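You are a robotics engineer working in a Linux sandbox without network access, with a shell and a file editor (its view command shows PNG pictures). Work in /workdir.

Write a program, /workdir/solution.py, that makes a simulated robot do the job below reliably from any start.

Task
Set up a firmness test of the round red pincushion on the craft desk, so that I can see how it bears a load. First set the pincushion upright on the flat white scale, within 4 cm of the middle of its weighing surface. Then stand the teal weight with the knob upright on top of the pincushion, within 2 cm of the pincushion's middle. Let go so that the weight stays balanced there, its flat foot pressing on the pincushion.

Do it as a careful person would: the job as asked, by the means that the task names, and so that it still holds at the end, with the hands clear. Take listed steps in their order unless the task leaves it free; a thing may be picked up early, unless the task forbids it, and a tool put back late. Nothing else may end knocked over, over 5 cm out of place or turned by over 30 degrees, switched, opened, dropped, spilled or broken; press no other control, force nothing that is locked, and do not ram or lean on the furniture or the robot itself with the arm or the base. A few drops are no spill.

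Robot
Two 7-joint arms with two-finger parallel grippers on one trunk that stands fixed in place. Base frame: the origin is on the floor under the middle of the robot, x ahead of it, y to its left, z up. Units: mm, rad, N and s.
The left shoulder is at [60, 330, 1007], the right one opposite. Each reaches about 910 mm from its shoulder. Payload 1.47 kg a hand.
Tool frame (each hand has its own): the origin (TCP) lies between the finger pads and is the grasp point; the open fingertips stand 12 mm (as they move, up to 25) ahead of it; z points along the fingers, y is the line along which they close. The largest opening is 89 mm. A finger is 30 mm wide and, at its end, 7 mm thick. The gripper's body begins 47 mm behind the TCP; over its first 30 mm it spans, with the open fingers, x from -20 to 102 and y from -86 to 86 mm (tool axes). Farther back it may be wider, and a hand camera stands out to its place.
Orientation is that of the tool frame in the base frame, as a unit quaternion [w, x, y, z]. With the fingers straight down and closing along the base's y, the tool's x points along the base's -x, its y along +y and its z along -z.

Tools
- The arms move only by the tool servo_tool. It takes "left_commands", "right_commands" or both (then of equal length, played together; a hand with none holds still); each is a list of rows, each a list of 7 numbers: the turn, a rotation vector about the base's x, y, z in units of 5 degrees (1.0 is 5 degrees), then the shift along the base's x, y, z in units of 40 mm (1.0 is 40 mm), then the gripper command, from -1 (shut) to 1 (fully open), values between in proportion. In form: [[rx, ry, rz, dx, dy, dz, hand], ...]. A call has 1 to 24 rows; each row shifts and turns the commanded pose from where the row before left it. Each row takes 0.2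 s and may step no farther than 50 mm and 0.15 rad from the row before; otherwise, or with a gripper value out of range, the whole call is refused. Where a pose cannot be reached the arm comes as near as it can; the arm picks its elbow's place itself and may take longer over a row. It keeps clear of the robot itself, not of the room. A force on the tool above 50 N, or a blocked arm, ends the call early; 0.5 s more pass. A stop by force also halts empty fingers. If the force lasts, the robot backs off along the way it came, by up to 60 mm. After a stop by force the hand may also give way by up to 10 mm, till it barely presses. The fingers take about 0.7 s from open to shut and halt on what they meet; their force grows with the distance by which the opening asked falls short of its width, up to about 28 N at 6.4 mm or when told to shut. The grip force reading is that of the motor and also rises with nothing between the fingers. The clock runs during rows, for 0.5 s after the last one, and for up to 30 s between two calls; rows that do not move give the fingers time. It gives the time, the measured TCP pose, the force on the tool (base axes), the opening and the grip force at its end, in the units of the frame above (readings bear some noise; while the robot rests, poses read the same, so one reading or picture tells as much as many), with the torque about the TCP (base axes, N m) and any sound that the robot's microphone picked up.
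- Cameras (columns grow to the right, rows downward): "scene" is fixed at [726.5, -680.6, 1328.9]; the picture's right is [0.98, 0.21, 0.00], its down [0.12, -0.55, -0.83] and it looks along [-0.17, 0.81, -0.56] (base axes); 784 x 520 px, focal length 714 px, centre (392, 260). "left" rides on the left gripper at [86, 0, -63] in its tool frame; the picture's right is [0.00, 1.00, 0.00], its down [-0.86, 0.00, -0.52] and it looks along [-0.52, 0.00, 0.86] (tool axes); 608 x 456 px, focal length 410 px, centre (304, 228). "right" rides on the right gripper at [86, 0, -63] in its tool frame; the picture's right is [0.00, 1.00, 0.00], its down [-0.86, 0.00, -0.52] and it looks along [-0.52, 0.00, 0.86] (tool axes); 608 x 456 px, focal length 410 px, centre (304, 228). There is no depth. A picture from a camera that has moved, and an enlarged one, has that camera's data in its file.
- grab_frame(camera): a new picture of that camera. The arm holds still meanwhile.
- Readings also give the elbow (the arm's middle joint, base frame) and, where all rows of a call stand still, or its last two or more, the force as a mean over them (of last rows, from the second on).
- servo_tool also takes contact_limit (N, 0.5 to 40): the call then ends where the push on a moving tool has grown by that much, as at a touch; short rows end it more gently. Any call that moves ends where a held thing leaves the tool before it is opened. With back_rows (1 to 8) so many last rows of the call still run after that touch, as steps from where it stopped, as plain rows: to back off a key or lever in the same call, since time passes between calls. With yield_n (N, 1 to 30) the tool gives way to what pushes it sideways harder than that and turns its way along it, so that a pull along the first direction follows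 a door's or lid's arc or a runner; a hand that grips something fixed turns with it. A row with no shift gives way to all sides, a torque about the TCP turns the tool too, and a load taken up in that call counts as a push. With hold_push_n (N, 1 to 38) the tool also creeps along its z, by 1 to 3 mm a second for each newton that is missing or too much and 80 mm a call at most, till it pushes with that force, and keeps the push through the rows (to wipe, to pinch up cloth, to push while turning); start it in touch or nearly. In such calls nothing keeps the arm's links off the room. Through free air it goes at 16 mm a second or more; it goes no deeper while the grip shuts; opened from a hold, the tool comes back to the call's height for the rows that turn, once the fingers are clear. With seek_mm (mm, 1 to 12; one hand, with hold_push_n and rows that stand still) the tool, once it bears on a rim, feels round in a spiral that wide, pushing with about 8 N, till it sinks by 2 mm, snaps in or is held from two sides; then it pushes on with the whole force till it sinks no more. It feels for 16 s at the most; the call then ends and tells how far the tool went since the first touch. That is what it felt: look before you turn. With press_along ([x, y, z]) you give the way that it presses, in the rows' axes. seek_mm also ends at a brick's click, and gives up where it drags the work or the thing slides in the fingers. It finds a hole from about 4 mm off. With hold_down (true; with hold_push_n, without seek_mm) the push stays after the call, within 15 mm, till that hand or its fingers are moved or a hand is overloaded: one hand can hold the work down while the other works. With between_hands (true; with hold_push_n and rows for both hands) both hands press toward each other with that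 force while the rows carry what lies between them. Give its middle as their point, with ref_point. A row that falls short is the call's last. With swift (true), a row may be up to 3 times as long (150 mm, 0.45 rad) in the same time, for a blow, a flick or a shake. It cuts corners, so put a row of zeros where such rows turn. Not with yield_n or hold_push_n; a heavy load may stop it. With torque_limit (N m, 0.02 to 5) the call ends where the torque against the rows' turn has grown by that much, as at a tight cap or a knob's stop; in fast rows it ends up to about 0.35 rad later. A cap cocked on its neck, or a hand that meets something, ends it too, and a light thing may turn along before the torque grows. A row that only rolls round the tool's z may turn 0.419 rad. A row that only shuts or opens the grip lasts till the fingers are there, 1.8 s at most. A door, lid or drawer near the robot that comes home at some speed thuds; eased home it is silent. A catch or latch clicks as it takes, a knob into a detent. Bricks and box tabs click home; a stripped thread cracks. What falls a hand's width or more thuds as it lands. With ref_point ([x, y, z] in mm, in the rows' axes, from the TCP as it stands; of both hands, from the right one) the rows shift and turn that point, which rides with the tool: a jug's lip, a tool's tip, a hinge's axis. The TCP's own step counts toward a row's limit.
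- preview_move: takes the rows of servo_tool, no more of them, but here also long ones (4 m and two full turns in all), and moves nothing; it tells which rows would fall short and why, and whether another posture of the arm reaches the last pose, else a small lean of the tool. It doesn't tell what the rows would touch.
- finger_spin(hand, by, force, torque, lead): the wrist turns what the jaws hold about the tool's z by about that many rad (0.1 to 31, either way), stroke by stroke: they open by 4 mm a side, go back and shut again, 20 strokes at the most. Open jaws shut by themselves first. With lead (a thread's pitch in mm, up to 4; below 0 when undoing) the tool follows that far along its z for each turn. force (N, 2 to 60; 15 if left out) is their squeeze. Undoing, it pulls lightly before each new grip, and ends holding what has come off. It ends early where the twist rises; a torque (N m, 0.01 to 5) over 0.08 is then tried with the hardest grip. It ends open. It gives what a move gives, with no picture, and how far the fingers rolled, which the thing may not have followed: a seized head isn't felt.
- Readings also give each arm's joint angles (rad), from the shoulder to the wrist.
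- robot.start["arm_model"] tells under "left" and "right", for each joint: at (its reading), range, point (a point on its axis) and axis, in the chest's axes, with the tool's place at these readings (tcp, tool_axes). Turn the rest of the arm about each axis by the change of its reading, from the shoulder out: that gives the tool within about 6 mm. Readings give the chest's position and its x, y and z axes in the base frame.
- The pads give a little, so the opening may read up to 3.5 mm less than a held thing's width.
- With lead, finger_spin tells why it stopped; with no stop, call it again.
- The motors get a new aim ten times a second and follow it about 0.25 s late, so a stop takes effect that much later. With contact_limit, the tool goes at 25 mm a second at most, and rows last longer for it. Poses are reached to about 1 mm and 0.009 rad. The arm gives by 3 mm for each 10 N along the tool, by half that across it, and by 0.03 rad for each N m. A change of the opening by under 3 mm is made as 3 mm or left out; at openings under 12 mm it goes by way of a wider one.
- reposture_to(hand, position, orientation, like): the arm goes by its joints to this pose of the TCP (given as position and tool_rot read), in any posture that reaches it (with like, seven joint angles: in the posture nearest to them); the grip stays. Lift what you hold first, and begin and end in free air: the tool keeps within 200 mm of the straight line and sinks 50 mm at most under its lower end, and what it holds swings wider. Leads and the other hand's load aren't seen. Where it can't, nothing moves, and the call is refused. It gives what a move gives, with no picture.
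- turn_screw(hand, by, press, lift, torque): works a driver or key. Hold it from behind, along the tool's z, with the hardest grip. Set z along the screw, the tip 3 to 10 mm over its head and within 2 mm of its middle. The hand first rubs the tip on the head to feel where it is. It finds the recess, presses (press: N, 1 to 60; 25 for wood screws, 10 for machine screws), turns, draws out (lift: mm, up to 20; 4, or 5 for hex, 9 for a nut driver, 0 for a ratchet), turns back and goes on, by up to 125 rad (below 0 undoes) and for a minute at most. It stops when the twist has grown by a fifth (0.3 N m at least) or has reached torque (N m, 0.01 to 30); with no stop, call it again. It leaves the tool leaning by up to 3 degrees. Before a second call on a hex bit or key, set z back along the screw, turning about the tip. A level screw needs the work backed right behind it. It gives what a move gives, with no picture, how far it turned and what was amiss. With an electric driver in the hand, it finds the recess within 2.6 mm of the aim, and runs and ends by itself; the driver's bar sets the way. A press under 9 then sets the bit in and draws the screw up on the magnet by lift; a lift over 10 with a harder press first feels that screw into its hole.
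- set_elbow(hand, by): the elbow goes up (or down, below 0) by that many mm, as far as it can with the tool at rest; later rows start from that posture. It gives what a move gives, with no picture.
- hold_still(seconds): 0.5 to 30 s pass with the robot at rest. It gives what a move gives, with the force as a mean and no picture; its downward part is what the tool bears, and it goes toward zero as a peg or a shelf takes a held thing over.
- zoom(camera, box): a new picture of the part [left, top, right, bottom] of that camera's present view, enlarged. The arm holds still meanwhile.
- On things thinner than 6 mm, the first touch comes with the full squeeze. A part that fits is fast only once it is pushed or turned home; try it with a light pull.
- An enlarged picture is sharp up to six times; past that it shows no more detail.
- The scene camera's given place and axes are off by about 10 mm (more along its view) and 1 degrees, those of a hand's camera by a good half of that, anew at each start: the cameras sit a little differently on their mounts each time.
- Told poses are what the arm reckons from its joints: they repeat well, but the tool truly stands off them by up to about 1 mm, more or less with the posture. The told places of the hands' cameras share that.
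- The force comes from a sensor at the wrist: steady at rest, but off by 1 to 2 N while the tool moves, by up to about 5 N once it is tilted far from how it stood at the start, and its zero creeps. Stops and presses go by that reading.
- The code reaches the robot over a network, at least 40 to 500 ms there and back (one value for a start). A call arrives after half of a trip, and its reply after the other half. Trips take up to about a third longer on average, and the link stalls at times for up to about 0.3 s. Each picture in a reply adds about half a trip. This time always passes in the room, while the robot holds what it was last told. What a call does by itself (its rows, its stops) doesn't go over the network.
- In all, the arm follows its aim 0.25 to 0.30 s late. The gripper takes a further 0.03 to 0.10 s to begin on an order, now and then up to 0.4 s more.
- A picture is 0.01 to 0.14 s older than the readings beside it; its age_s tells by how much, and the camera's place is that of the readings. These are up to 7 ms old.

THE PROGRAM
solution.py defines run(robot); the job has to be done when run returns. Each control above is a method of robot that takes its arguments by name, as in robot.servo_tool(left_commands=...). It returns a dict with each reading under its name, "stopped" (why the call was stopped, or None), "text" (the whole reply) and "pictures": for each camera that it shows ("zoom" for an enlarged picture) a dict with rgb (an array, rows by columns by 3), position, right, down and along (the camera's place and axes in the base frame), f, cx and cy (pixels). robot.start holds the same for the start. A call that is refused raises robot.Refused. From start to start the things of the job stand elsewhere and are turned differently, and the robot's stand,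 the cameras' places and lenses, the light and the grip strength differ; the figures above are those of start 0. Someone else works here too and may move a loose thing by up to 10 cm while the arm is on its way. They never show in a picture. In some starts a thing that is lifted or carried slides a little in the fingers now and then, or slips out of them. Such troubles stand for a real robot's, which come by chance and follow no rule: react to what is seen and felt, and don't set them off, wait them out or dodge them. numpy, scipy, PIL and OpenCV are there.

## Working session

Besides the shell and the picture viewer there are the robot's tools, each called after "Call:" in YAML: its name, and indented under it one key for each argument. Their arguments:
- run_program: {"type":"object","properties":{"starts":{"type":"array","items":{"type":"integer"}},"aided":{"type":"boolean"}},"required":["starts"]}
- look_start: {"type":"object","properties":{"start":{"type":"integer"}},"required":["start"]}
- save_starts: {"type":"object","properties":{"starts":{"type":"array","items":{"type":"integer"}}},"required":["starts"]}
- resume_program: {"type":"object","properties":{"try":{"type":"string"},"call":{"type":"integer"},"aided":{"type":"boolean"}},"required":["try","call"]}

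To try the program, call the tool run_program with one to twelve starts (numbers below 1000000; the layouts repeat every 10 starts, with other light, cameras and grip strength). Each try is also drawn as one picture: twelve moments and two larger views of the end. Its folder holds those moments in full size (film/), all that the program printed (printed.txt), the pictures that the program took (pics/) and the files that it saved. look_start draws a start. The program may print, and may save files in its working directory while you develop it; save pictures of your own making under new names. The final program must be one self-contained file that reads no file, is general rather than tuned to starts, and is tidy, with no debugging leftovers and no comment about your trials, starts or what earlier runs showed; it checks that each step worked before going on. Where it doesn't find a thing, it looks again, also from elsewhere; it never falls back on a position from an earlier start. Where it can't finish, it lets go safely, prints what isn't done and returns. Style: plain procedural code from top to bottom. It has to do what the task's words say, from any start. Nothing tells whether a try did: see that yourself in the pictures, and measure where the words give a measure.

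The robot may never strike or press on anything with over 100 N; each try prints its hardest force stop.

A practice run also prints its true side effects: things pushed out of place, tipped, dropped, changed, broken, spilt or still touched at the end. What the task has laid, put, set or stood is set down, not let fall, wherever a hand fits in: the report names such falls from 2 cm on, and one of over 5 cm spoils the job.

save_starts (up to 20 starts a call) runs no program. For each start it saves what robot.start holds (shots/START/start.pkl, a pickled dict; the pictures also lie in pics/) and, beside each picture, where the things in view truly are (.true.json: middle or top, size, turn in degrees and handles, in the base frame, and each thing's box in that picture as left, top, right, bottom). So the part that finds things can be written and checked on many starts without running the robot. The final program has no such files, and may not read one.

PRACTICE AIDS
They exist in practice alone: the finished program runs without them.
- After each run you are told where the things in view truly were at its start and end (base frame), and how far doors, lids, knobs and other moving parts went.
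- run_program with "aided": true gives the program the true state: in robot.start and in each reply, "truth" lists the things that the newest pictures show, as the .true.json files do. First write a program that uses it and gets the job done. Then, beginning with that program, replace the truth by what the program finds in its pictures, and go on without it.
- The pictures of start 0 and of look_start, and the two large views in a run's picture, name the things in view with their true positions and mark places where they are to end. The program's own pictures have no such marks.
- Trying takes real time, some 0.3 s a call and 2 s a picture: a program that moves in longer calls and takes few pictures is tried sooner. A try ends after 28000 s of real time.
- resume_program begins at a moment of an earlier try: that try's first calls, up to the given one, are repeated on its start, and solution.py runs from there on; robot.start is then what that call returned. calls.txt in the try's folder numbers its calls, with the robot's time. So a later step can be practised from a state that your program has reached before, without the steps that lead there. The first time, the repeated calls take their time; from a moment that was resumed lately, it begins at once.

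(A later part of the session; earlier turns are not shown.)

View /workdir/my/ends.png

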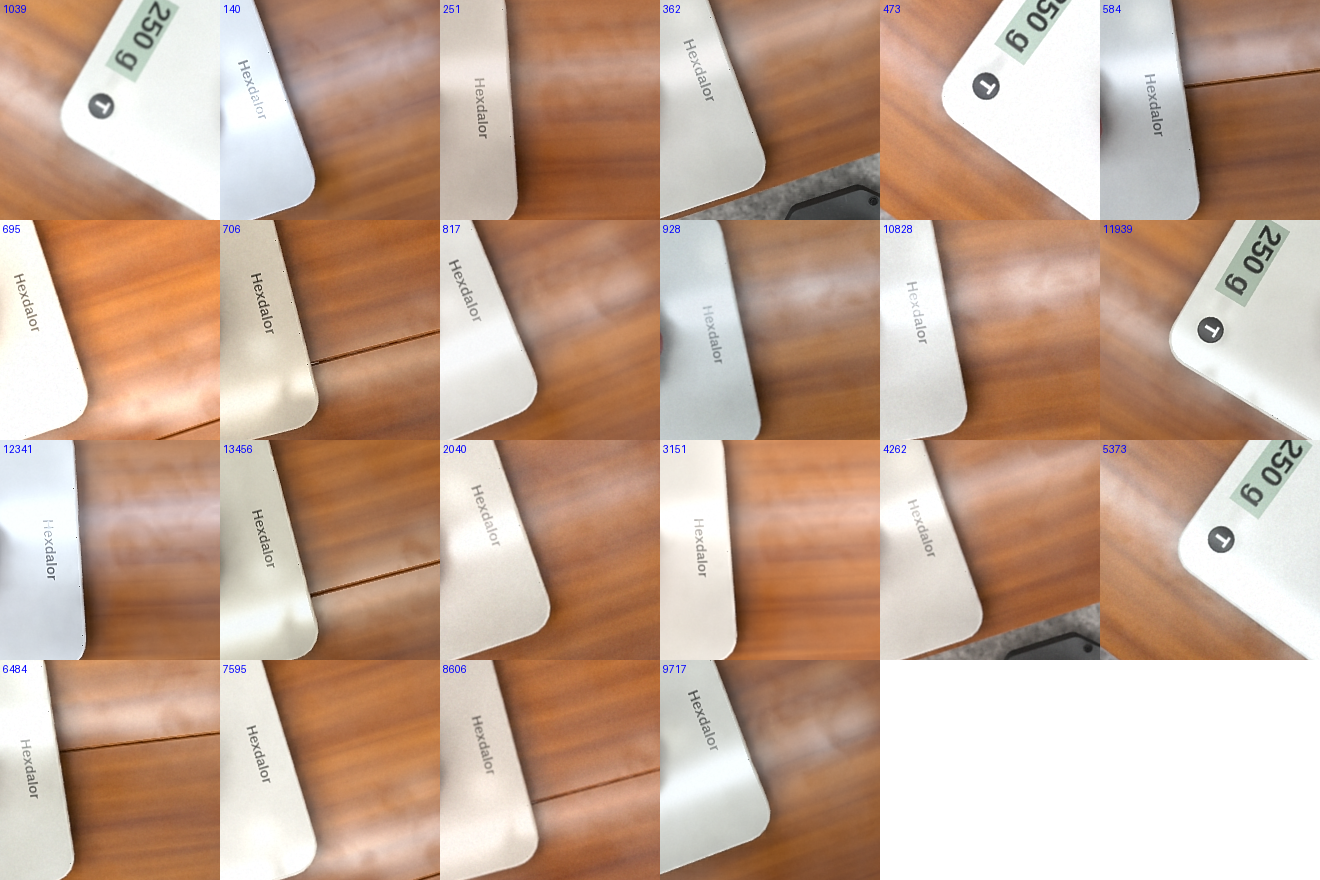

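Call:
run_program:
  starts: [20470,31581,42692,53703,64814,75925,86036,97147,108258,219369,330479,441585]

```text
start 20470: the program ran to its end; ended at 121 s after 86 calls; force stops 0; side effects: none; picture: runs/027_start20470/film.png
truly, at the start (base frame, mm): pincushion middle [852.0, -33.0, 784.0], turned -71.0 degrees; yarn scale pan top [700.0, 115.0, 778.0], turned -180.0 degrees; pattern weight middle [618.0, -213.0, 779.0], turned 168.0 degrees; yarn scale tare button middle [645.0, 219.0, 779.0], slid to -0.0 (shut 0.0, open 2.0); yarn scale middle [700.0, 133.0, 769.0], turned -180.0 degrees; pattern weight middle [700.0, -237.0, 779.0], turned 0.0 degrees
truly, at the end (base frame, mm): pincushion middle [702.0, 113.0, 802.0], turned -57.0 degrees; yarn scale pan top [700.0, 115.0, 778.0], turned -180.0 degrees; pattern weight middle [702.0, 112.0, 845.0], turned -175.0 degrees; yarn scale tare button middle [645.0, 219.0, 779.0], slid to -0.0 (shut 0.0, open 2.0)
truly, parts that move: yarn scale tare button slides from 0 (shut) to 2 (open) mm: -0 at the start, -0 to -0 on the way, -0 at the end
The teal weight slipped out of the hand; looking for it.
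Done: the pincushion stands on the scale, and the teal weight on the pincushion.

start 31581: the program ran to its end; ended at 113 s after 84 calls; force stops 0; side effects: none; picture: runs/027_start31581/film.png
truly, at the start (base frame, mm): pincushion middle [867.0, -17.0, 784.0], turned 11.0 degrees; yarn scale pan top [700.0, 295.0, 778.0], turned -180.0 degrees; pattern weight middle [633.0, 153.0, 779.0], turned -106.0 degrees; yarn scale tare button middle [645.0, 399.0, 779.0], slid to -0.0 (shut 0.0, open 2.0); yarn scale middle [700.0, 313.0, 769.0], turned -180.0 degrees
truly, at the end (base frame, mm): pincushion middle [703.0, 296.0, 802.0], turned 34.0 degrees; pattern weight middle [703.0, 297.0, 845.0], turned -92.0 degrees; yarn scale tare button middle [645.0, 399.0, 779.0], slid to -0.0 (shut 0.0, open 2.0)
truly, parts that move: yarn scale tare button slides from 0 (shut) to 2 (open) mm: -0 at the start, -0 to -0 on the way, -0 at the end
The pincushion is no longer where it was; looking again.
Done: the pincushion stands on the scale, and the teal weight on the pincushion.

start 42692: the program ran to its end; ended at 141 s after 104 calls; force stops 0; side effects: none; picture: runs/027_start42692/film.png
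truly, at the start (base frame, mm): pincushion middle [868.0, -145.0, 784.0], turned -10.0 degrees; yarn scale pan top [630.0, 132.0, 778.0], turned 180.0 degrees; pattern weight middle [601.0, -18.0, 779.0], turned -166.0 degrees; pattern weight middle [630.0, -220.0, 779.0], turned 0.0 degrees; yarn scale tare button middle [575.0, 236.0, 779.0], slid to -0.0 (shut 0.0, open 2.0); yarn scale middle [630.0, 150.0, 769.0], turned 180.0 degrees
truly, at the end (base frame, mm): pincushion middle [637.0, 138.0, 802.0], turned 16.0 degrees; pattern weight middle [638.0, 137.0, 845.0], turned -150.0 degrees; yarn scale tare button middle [575.0, 236.0, 779.0], slid to -0.0 (shut 0.0, open 2.0); pattern weight middle [630.0, -220.0, 779.0], turned 0.0 degrees; yarn scale middle [630.0, 150.0, 769.0], turned -180.0 degrees
truly, parts that move: yarn scale tare button slides from 0 (shut) to 2 (open) mm: -0 at the start, -0 to -0 on the way, -0 at the end
The pincushion is no longer where it was; looking again.
The teal weight slipped out of the hand; looking for it.
Done: the pincushion stands on the scale, and the teal weight on the pincushion.

start 53703: the program ran to its end; ended at 83 s after 59 calls; force stops 0; side effects: none; picture: runs/027_start53703/film.png
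truly, at the start (base frame, mm): pincushion middle [805.0, -59.0, 784.0], turned 144.0 degrees; yarn scale pan top [700.0, 136.0, 778.0], turned -180.0 degrees; pattern weight middle [678.0, -306.0, 779.0], turned 64.0 degrees; pattern weight middle [700.0, -216.0, 779.0], turned 0.0 degrees; yarn scale tare button middle [645.0, 240.0, 779.0], slid to -0.0 (shut 0.0, open 2.0); yarn scale middle [700.0, 154.0, 769.0], turned -180.0 degrees
truly, at the end (base frame, mm): pincushion middle [707.0, 140.0, 802.0], turned 160.0 degrees; yarn scale pan top [700.0, 136.0, 778.0], turned -180.0 degrees; pattern weight middle [707.0, 140.0, 845.0], turned 99.0 degrees; yarn scale tare button middle [645.0, 240.0, 779.0], slid to -0.0 (shut 0.0, open 2.0)
truly, parts that move: yarn scale tare button slides from 0 (shut) to 2 (open) mm: -0 at the start, -0 to -0 on the way, -0 at the end
Done: the pincushion stands on the scale, and the teal weight on the pincushion.

start 64814: the program ran to its end; ended at 83 s after 57 calls; force stops 0; side effects: none; picture: runs/027_start64814/film.png
truly, at the start (base frame, mm): pincushion middle [556.0, 737.0, 784.0], turned -38.0 degrees; yarn scale pan top [452.0, 638.0, 778.0], turned -135.0 degrees; pattern weight middle [501.0, 325.0, 779.0], turned 146.0 degrees; yarn scale tare button middle [340.0, 673.0, 779.0], slid to -0.0 (shut 0.0, open 2.0); yarn scale middle [439.0, 651.0, 769.0], turned -135.0 degrees
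truly, at the end (base frame, mm): pincushion middle [455.0, 639.0, 802.0], turned -38.0 degrees; pattern weight middle [455.0, 639.0, 845.0], turned -174.0 degrees
truly, parts that move: yarn scale tare button slides from 0 (shut) to 2 (open) mm: -0 at the start, -0 to -0 on the way, -0 at the end
Done: the pincushion stands on the scale, and the teal weight on the pincushion.

start 75925: the program ran to its end; ended at 94 s after 65 calls; force stops 0; side effects: none; picture: runs/027_start75925/film.png
truly, at the start (base frame, mm): pincushion middle [805.0, -96.0, 784.0], turned 111.0 degrees; yarn scale pan top [844.0, 82.0, 778.0], turned -180.0 degrees; pattern weight middle [667.0, -269.0, 779.0], turned -148.0 degrees; yarn scale tare button middle [789.0, 186.0, 779.0], slid to -0.0 (shut 0.0, open 2.0); pattern weight middle [844.0, -270.0, 779.0], turned 0.0 degrees
truly, at the end (base frame, mm): pincushion middle [842.0, 81.0, 802.0], turned 123.0 degrees; yarn scale pan top [844.0, 82.0, 778.0], turned 180.0 degrees; pattern weight middle [845.0, 81.0, 845.0], turned -122.0 degrees
truly, parts that move: yarn scale tare button slides from 0 (shut) to 2 (open) mm: -0 at the start, -0 to -0 on the way, -0 at the end; pin tin lid turns from 0 (shut) to 105 (open) degrees: -0 at the start, -0 to -0 on the way, -0 at the end
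Done: the pincushion stands on the scale, and the teal weight on the pincushion.

start 86036: the program ran to its end; ended at 168 s after 109 calls; force stops 0; side effects: none; picture: runs/027_start86036/film.png
truly, at the start (base frame, mm): pincushion middle [841.0, -79.0, 784.0], turned 115.0 degrees; yarn scale pan top [824.0, 132.0, 778.0], turned -180.0 degrees; pattern weight middle [770.0, -298.0, 779.0], turned 138.0 degrees; pattern weight middle [824.0, -220.0, 779.0], turned 0.0 degrees
truly, at the end (base frame, mm): pincushion middle [829.0, 131.0, 802.0], turned 130.0 degrees; pattern weight middle [828.0, 130.0, 845.0], turned 166.0 degrees
truly, parts that move: yarn scale tare button slides from 0 (shut) to 2 (open) mm: -0 at the start, -0 to -0 on the way, -0 at the end
The pincushion is no longer where it was; looking again.
The teal weight slipped out of the hand; looking for it.
Done: the pincushion stands on the scale, and the teal weight on the pincushion.

start 97147: the program ran to its end; ended at 86 s after 61 calls; force stops 0; side effects: none; picture: runs/027_start97147/film.png
truly, at the start (base frame, mm): pincushion middle [764.0, -108.0, 784.0], turned 48.0 degrees; yarn scale pan top [750.0, 54.0, 778.0], turned -180.0 degrees; pattern weight middle [667.0, -200.0, 779.0], turned 163.0 degrees; pattern weight middle [750.0, -298.0, 779.0], turned 0.0 degrees; yarn scale tare button middle [695.0, 158.0, 779.0], slid to -0.0 (shut 0.0, open 2.0)
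truly, at the end (base frame, mm): pincushion middle [752.0, 58.0, 802.0], turned 59.0 degrees; yarn scale pan top [750.0, 54.0, 778.0], turned -180.0 degrees; pattern weight middle [753.0, 59.0, 845.0], turned -177.0 degrees
truly, parts that move: yarn scale tare button slides from 0 (shut) to 2 (open) mm: -0 at the start, -0 to -0 on the way, -0 at the end
Done: the pincushion stands on the scale, and the teal weight on the pincushion.

start 108258: the program ran to its end; ended at 90 s after 63 calls; force stops 0; side effects: none; picture: runs/027_start108258/film.png
truly, at the start (base frame, mm): pincushion middle [813.0, 66.0, 784.0], turned 149.0 degrees; yarn scale pan top [700.0, 223.0, 778.0], turned -180.0 degrees; pattern weight middle [707.0, -44.0, 779.0], turned -92.0 degrees; pattern weight middle [700.0, -129.0, 779.0], turned 0.0 degrees; yarn scale tare button middle [645.0, 327.0, 779.0], slid to -0.0 (shut 0.0, open 2.0); yarn scale middle [700.0, 241.0, 769.0], turned -180.0 degrees
truly, at the end (base frame, mm): pincushion middle [702.0, 222.0, 802.0], turned 158.0 degrees; pattern weight middle [702.0, 220.0, 845.0], turned -77.0 degrees; yarn scale tare button middle [645.0, 327.0, 779.0], slid to -0.0 (shut 0.0, open 2.0)
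truly, parts that move: yarn scale tare button slides from 0 (shut) to 2 (open) mm: -0 at the start, -0 to -0 on the way, -0 at the end
Done: the pincushion stands on the scale, and the teal weight on the pincushion.

start 219369: the program ran to its end; ended at 138 s after 104 calls; force stops 0; side effects: none; picture: runs/027_start219369/film.png
truly, at the start (base frame, mm): pincushion middle [898.0, -147.0, 784.0], turned 146.0 degrees; yarn scale pan top [748.0, 82.0, 778.0], turned -180.0 degrees; pattern weight middle [732.0, -356.0, 779.0], turned 171.0 degrees; yarn scale tare button middle [693.0, 186.0, 779.0], slid to -0.0 (shut 0.0, open 2.0); yarn scale middle [748.0, 100.0, 769.0], turned -180.0 degrees
truly, at the end (base frame, mm): pincushion middle [752.0, 84.0, 802.0], turned 151.0 degrees; yarn scale pan top [748.0, 82.0, 778.0], turned -180.0 degrees; pattern weight middle [751.0, 83.0, 845.0], turned -168.0 degrees
truly, parts that move: yarn scale tare button slides from 0 (shut) to 2 (open) mm: -0 at the start, -0 to -0 on the way, -0 at the end; pin tin lid turns from 0 (shut) to 105 (open) degrees: -0 at the start, -0 to -0 on the way, -0 at the end; bus tin lid turns from 0 (shut) to 105 (open) degrees: -0 at the start, -0 to -0 on the way, -0 at the end
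The pincushion is no longer where it was; looking again.
The pincushion has slid in the fingers and might catch on an edge; gripping it anew.
Done: the pincushion stands on the scale, and the teal weight on the pincushion.

start 330479: the program ran to its end; ended at 92 s after 62 calls; force stops 0; side effects: none; picture: runs/027_start330479/film.png
truly, at the start (base frame, mm): pincushion middle [898.0, -147.0, 784.0], turned 146.0 degrees; yarn scale pan top [748.0, 82.0, 778.0], turned 180.0 degrees; pattern weight middle [732.0, -356.0, 779.0], turned 171.0 degrees; yarn scale tare button middle [693.0, 186.0, 779.0], slid to -0.0 (shut 0.0, open 2.0); pattern weight middle [748.0, -270.0, 779.0], turned 0.0 degrees; yarn scale middle [748.0, 100.0, 769.0], turned 180.0 degrees
truly, at the end (base frame, mm): pincushion middle [746.0, 83.0, 802.0], turned 165.0 degrees; yarn scale pan top [748.0, 82.0, 778.0], turned -180.0 degrees; pattern weight middle [747.0, 84.0, 845.0], turned -156.0 degrees
truly, parts that move: yarn scale tare button slides from 0 (shut) to 2 (open) mm: -0 at the start, -0 to -0 on the way, -0 at the end; pin tin lid turns from 0 (shut) to 105 (open) degrees: -0 at the start, -0 to -0 on the way, -0 at the end; bus tin lid turns from 0 (shut) to 105 (open) degrees: -0 at the start, -0 to -0 on the way, -0 at the end
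Done: the pincushion stands on the scale, and the teal weight on the pincushion.

start 441585: the program ran to its end; ended at 90 s after 59 calls; force stops 0; side effects: none; picture: runs/027_start441585/film.png
truly, at the start (base frame, mm): pincushion middle [805.0, -96.0, 784.0], turned 111.0 degrees; yarn scale pan top [844.0, 82.0, 778.0], turned -180.0 degrees; pattern weight middle [667.0, -269.0, 779.0], turned -148.0 degrees
truly, at the end (base frame, mm): pincushion middle [843.0, 77.0, 802.0], turned 122.0 degrees; pattern weight middle [842.0, 76.0, 845.0], turned -130.0 degrees
truly, parts that move: pin tin lid turns from 0 (shut) to 105 (open) degrees: -0 at the start, -0 to -0 on the way, -0 at the end; yarn scale tare button slides from 0 (shut) to 2 (open) mm: -0 at the start, -0 to -0 on the way, -0 at the end
Done: the pincushion stands on the scale, and the teal weight on the pincushion.
```

```bash
cd /workdir && python - <<'E'
import glob,numpy as np,cv2
from PIL import Image, ImageDraw
ds=sorted(glob.glob('runs/025_*')+glob.glob('runs/026_*')+glob.glob('runs/027_*'))
W=Image.new('RGB',(7*190,5*190),'white')
for i,d in enumerate(ds):
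    im=Image.open(sorted(glob.glob(d+'/pics/*.png'))[-2]).convert('RGB')
    h,s,v=cv2.split(cv2.cvtColor(np.array(im).astype(np.float32)/255,cv2.COLOR_RGB2HSV))
    m=((h>160)&(h<205)&(s>0.35)&(v>0.15)).astype(np.uint8)
    n,_,st,c=cv2.connectedComponentsWithStats(m); x,y=c[1+st[1:,4].argmax()].astype(int)
    t=im.crop((x-95,y-95,x+95,y+95)); ImageDraw.Draw(t).text((3,3),d.split('start')[1],fill='blue')
    W.paste(t,((i%7)*190,(i//7)*190))
W.save('my/ends.png'); print(len(ds))
E
for k in "weight slipped" "pincushion slipped" "has slid" "no longer where" "could not" "Not done" "^Done"; do echo "$k: tries $(grep -l "$k" runs/02[567]_*/printed.txt | wc -l), times $(cat runs/02[567]_*/printed.txt | grep -c "$k")"; done; md5sum solution.py runs/027_start441585/solution.py
```

```text
34
weight slipped: tries 4, times 5
pincushion slipped: tries 0, times 0
has slid: tries 1, times 1
no longer where: tries 11, times 11
could not: tries 0, times 0
Not done: tries 0, times 0
^Done: tries 34, times 34
c0206c4710e6b7d63c447653d3380142  solution.py
c0206c4710e6b7d63c447653d3380142  runs/027_start441585/solution.py
```

View /workdir/my/ends.png

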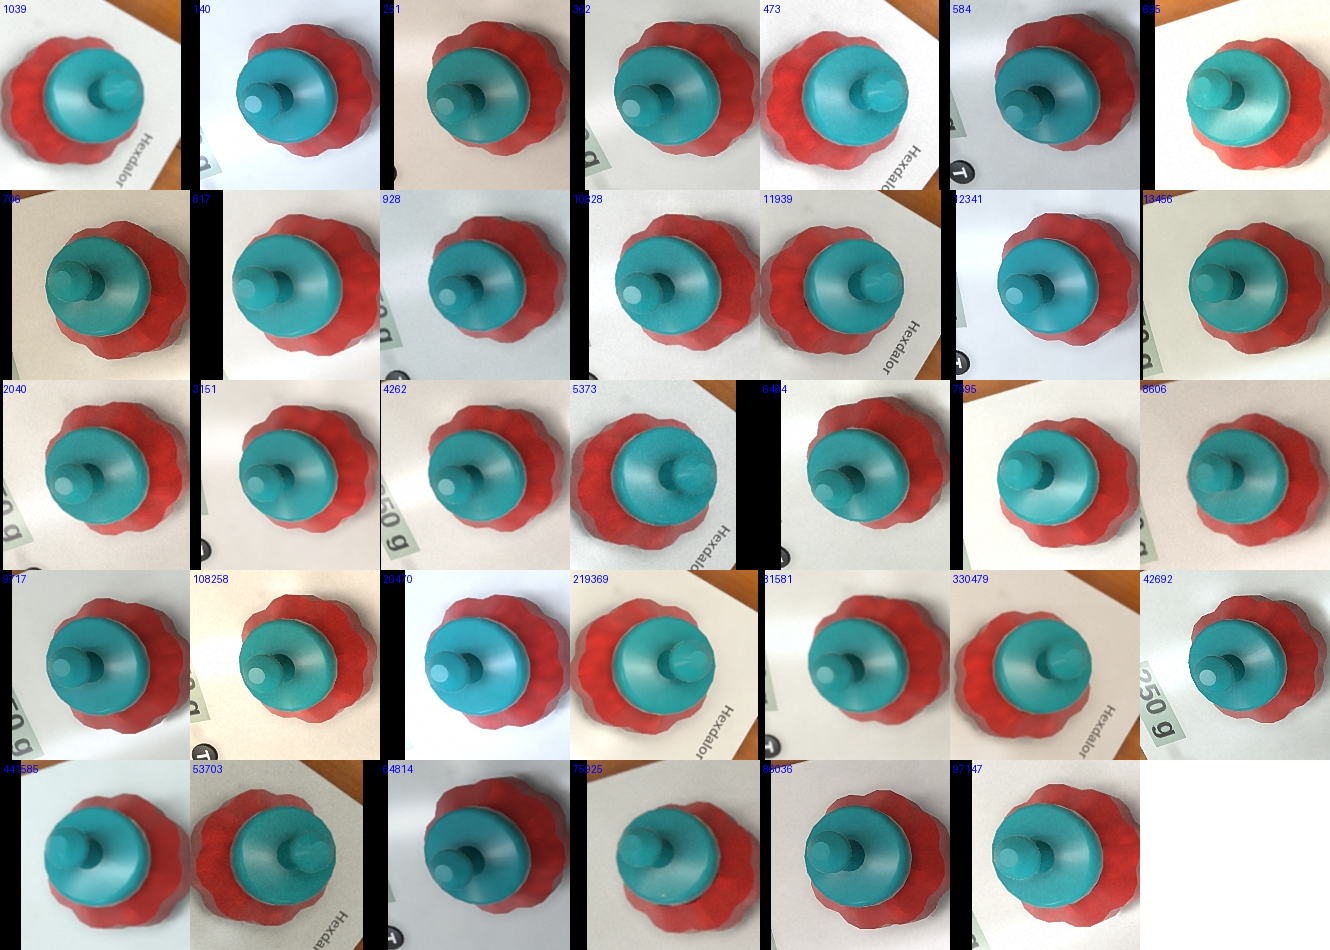

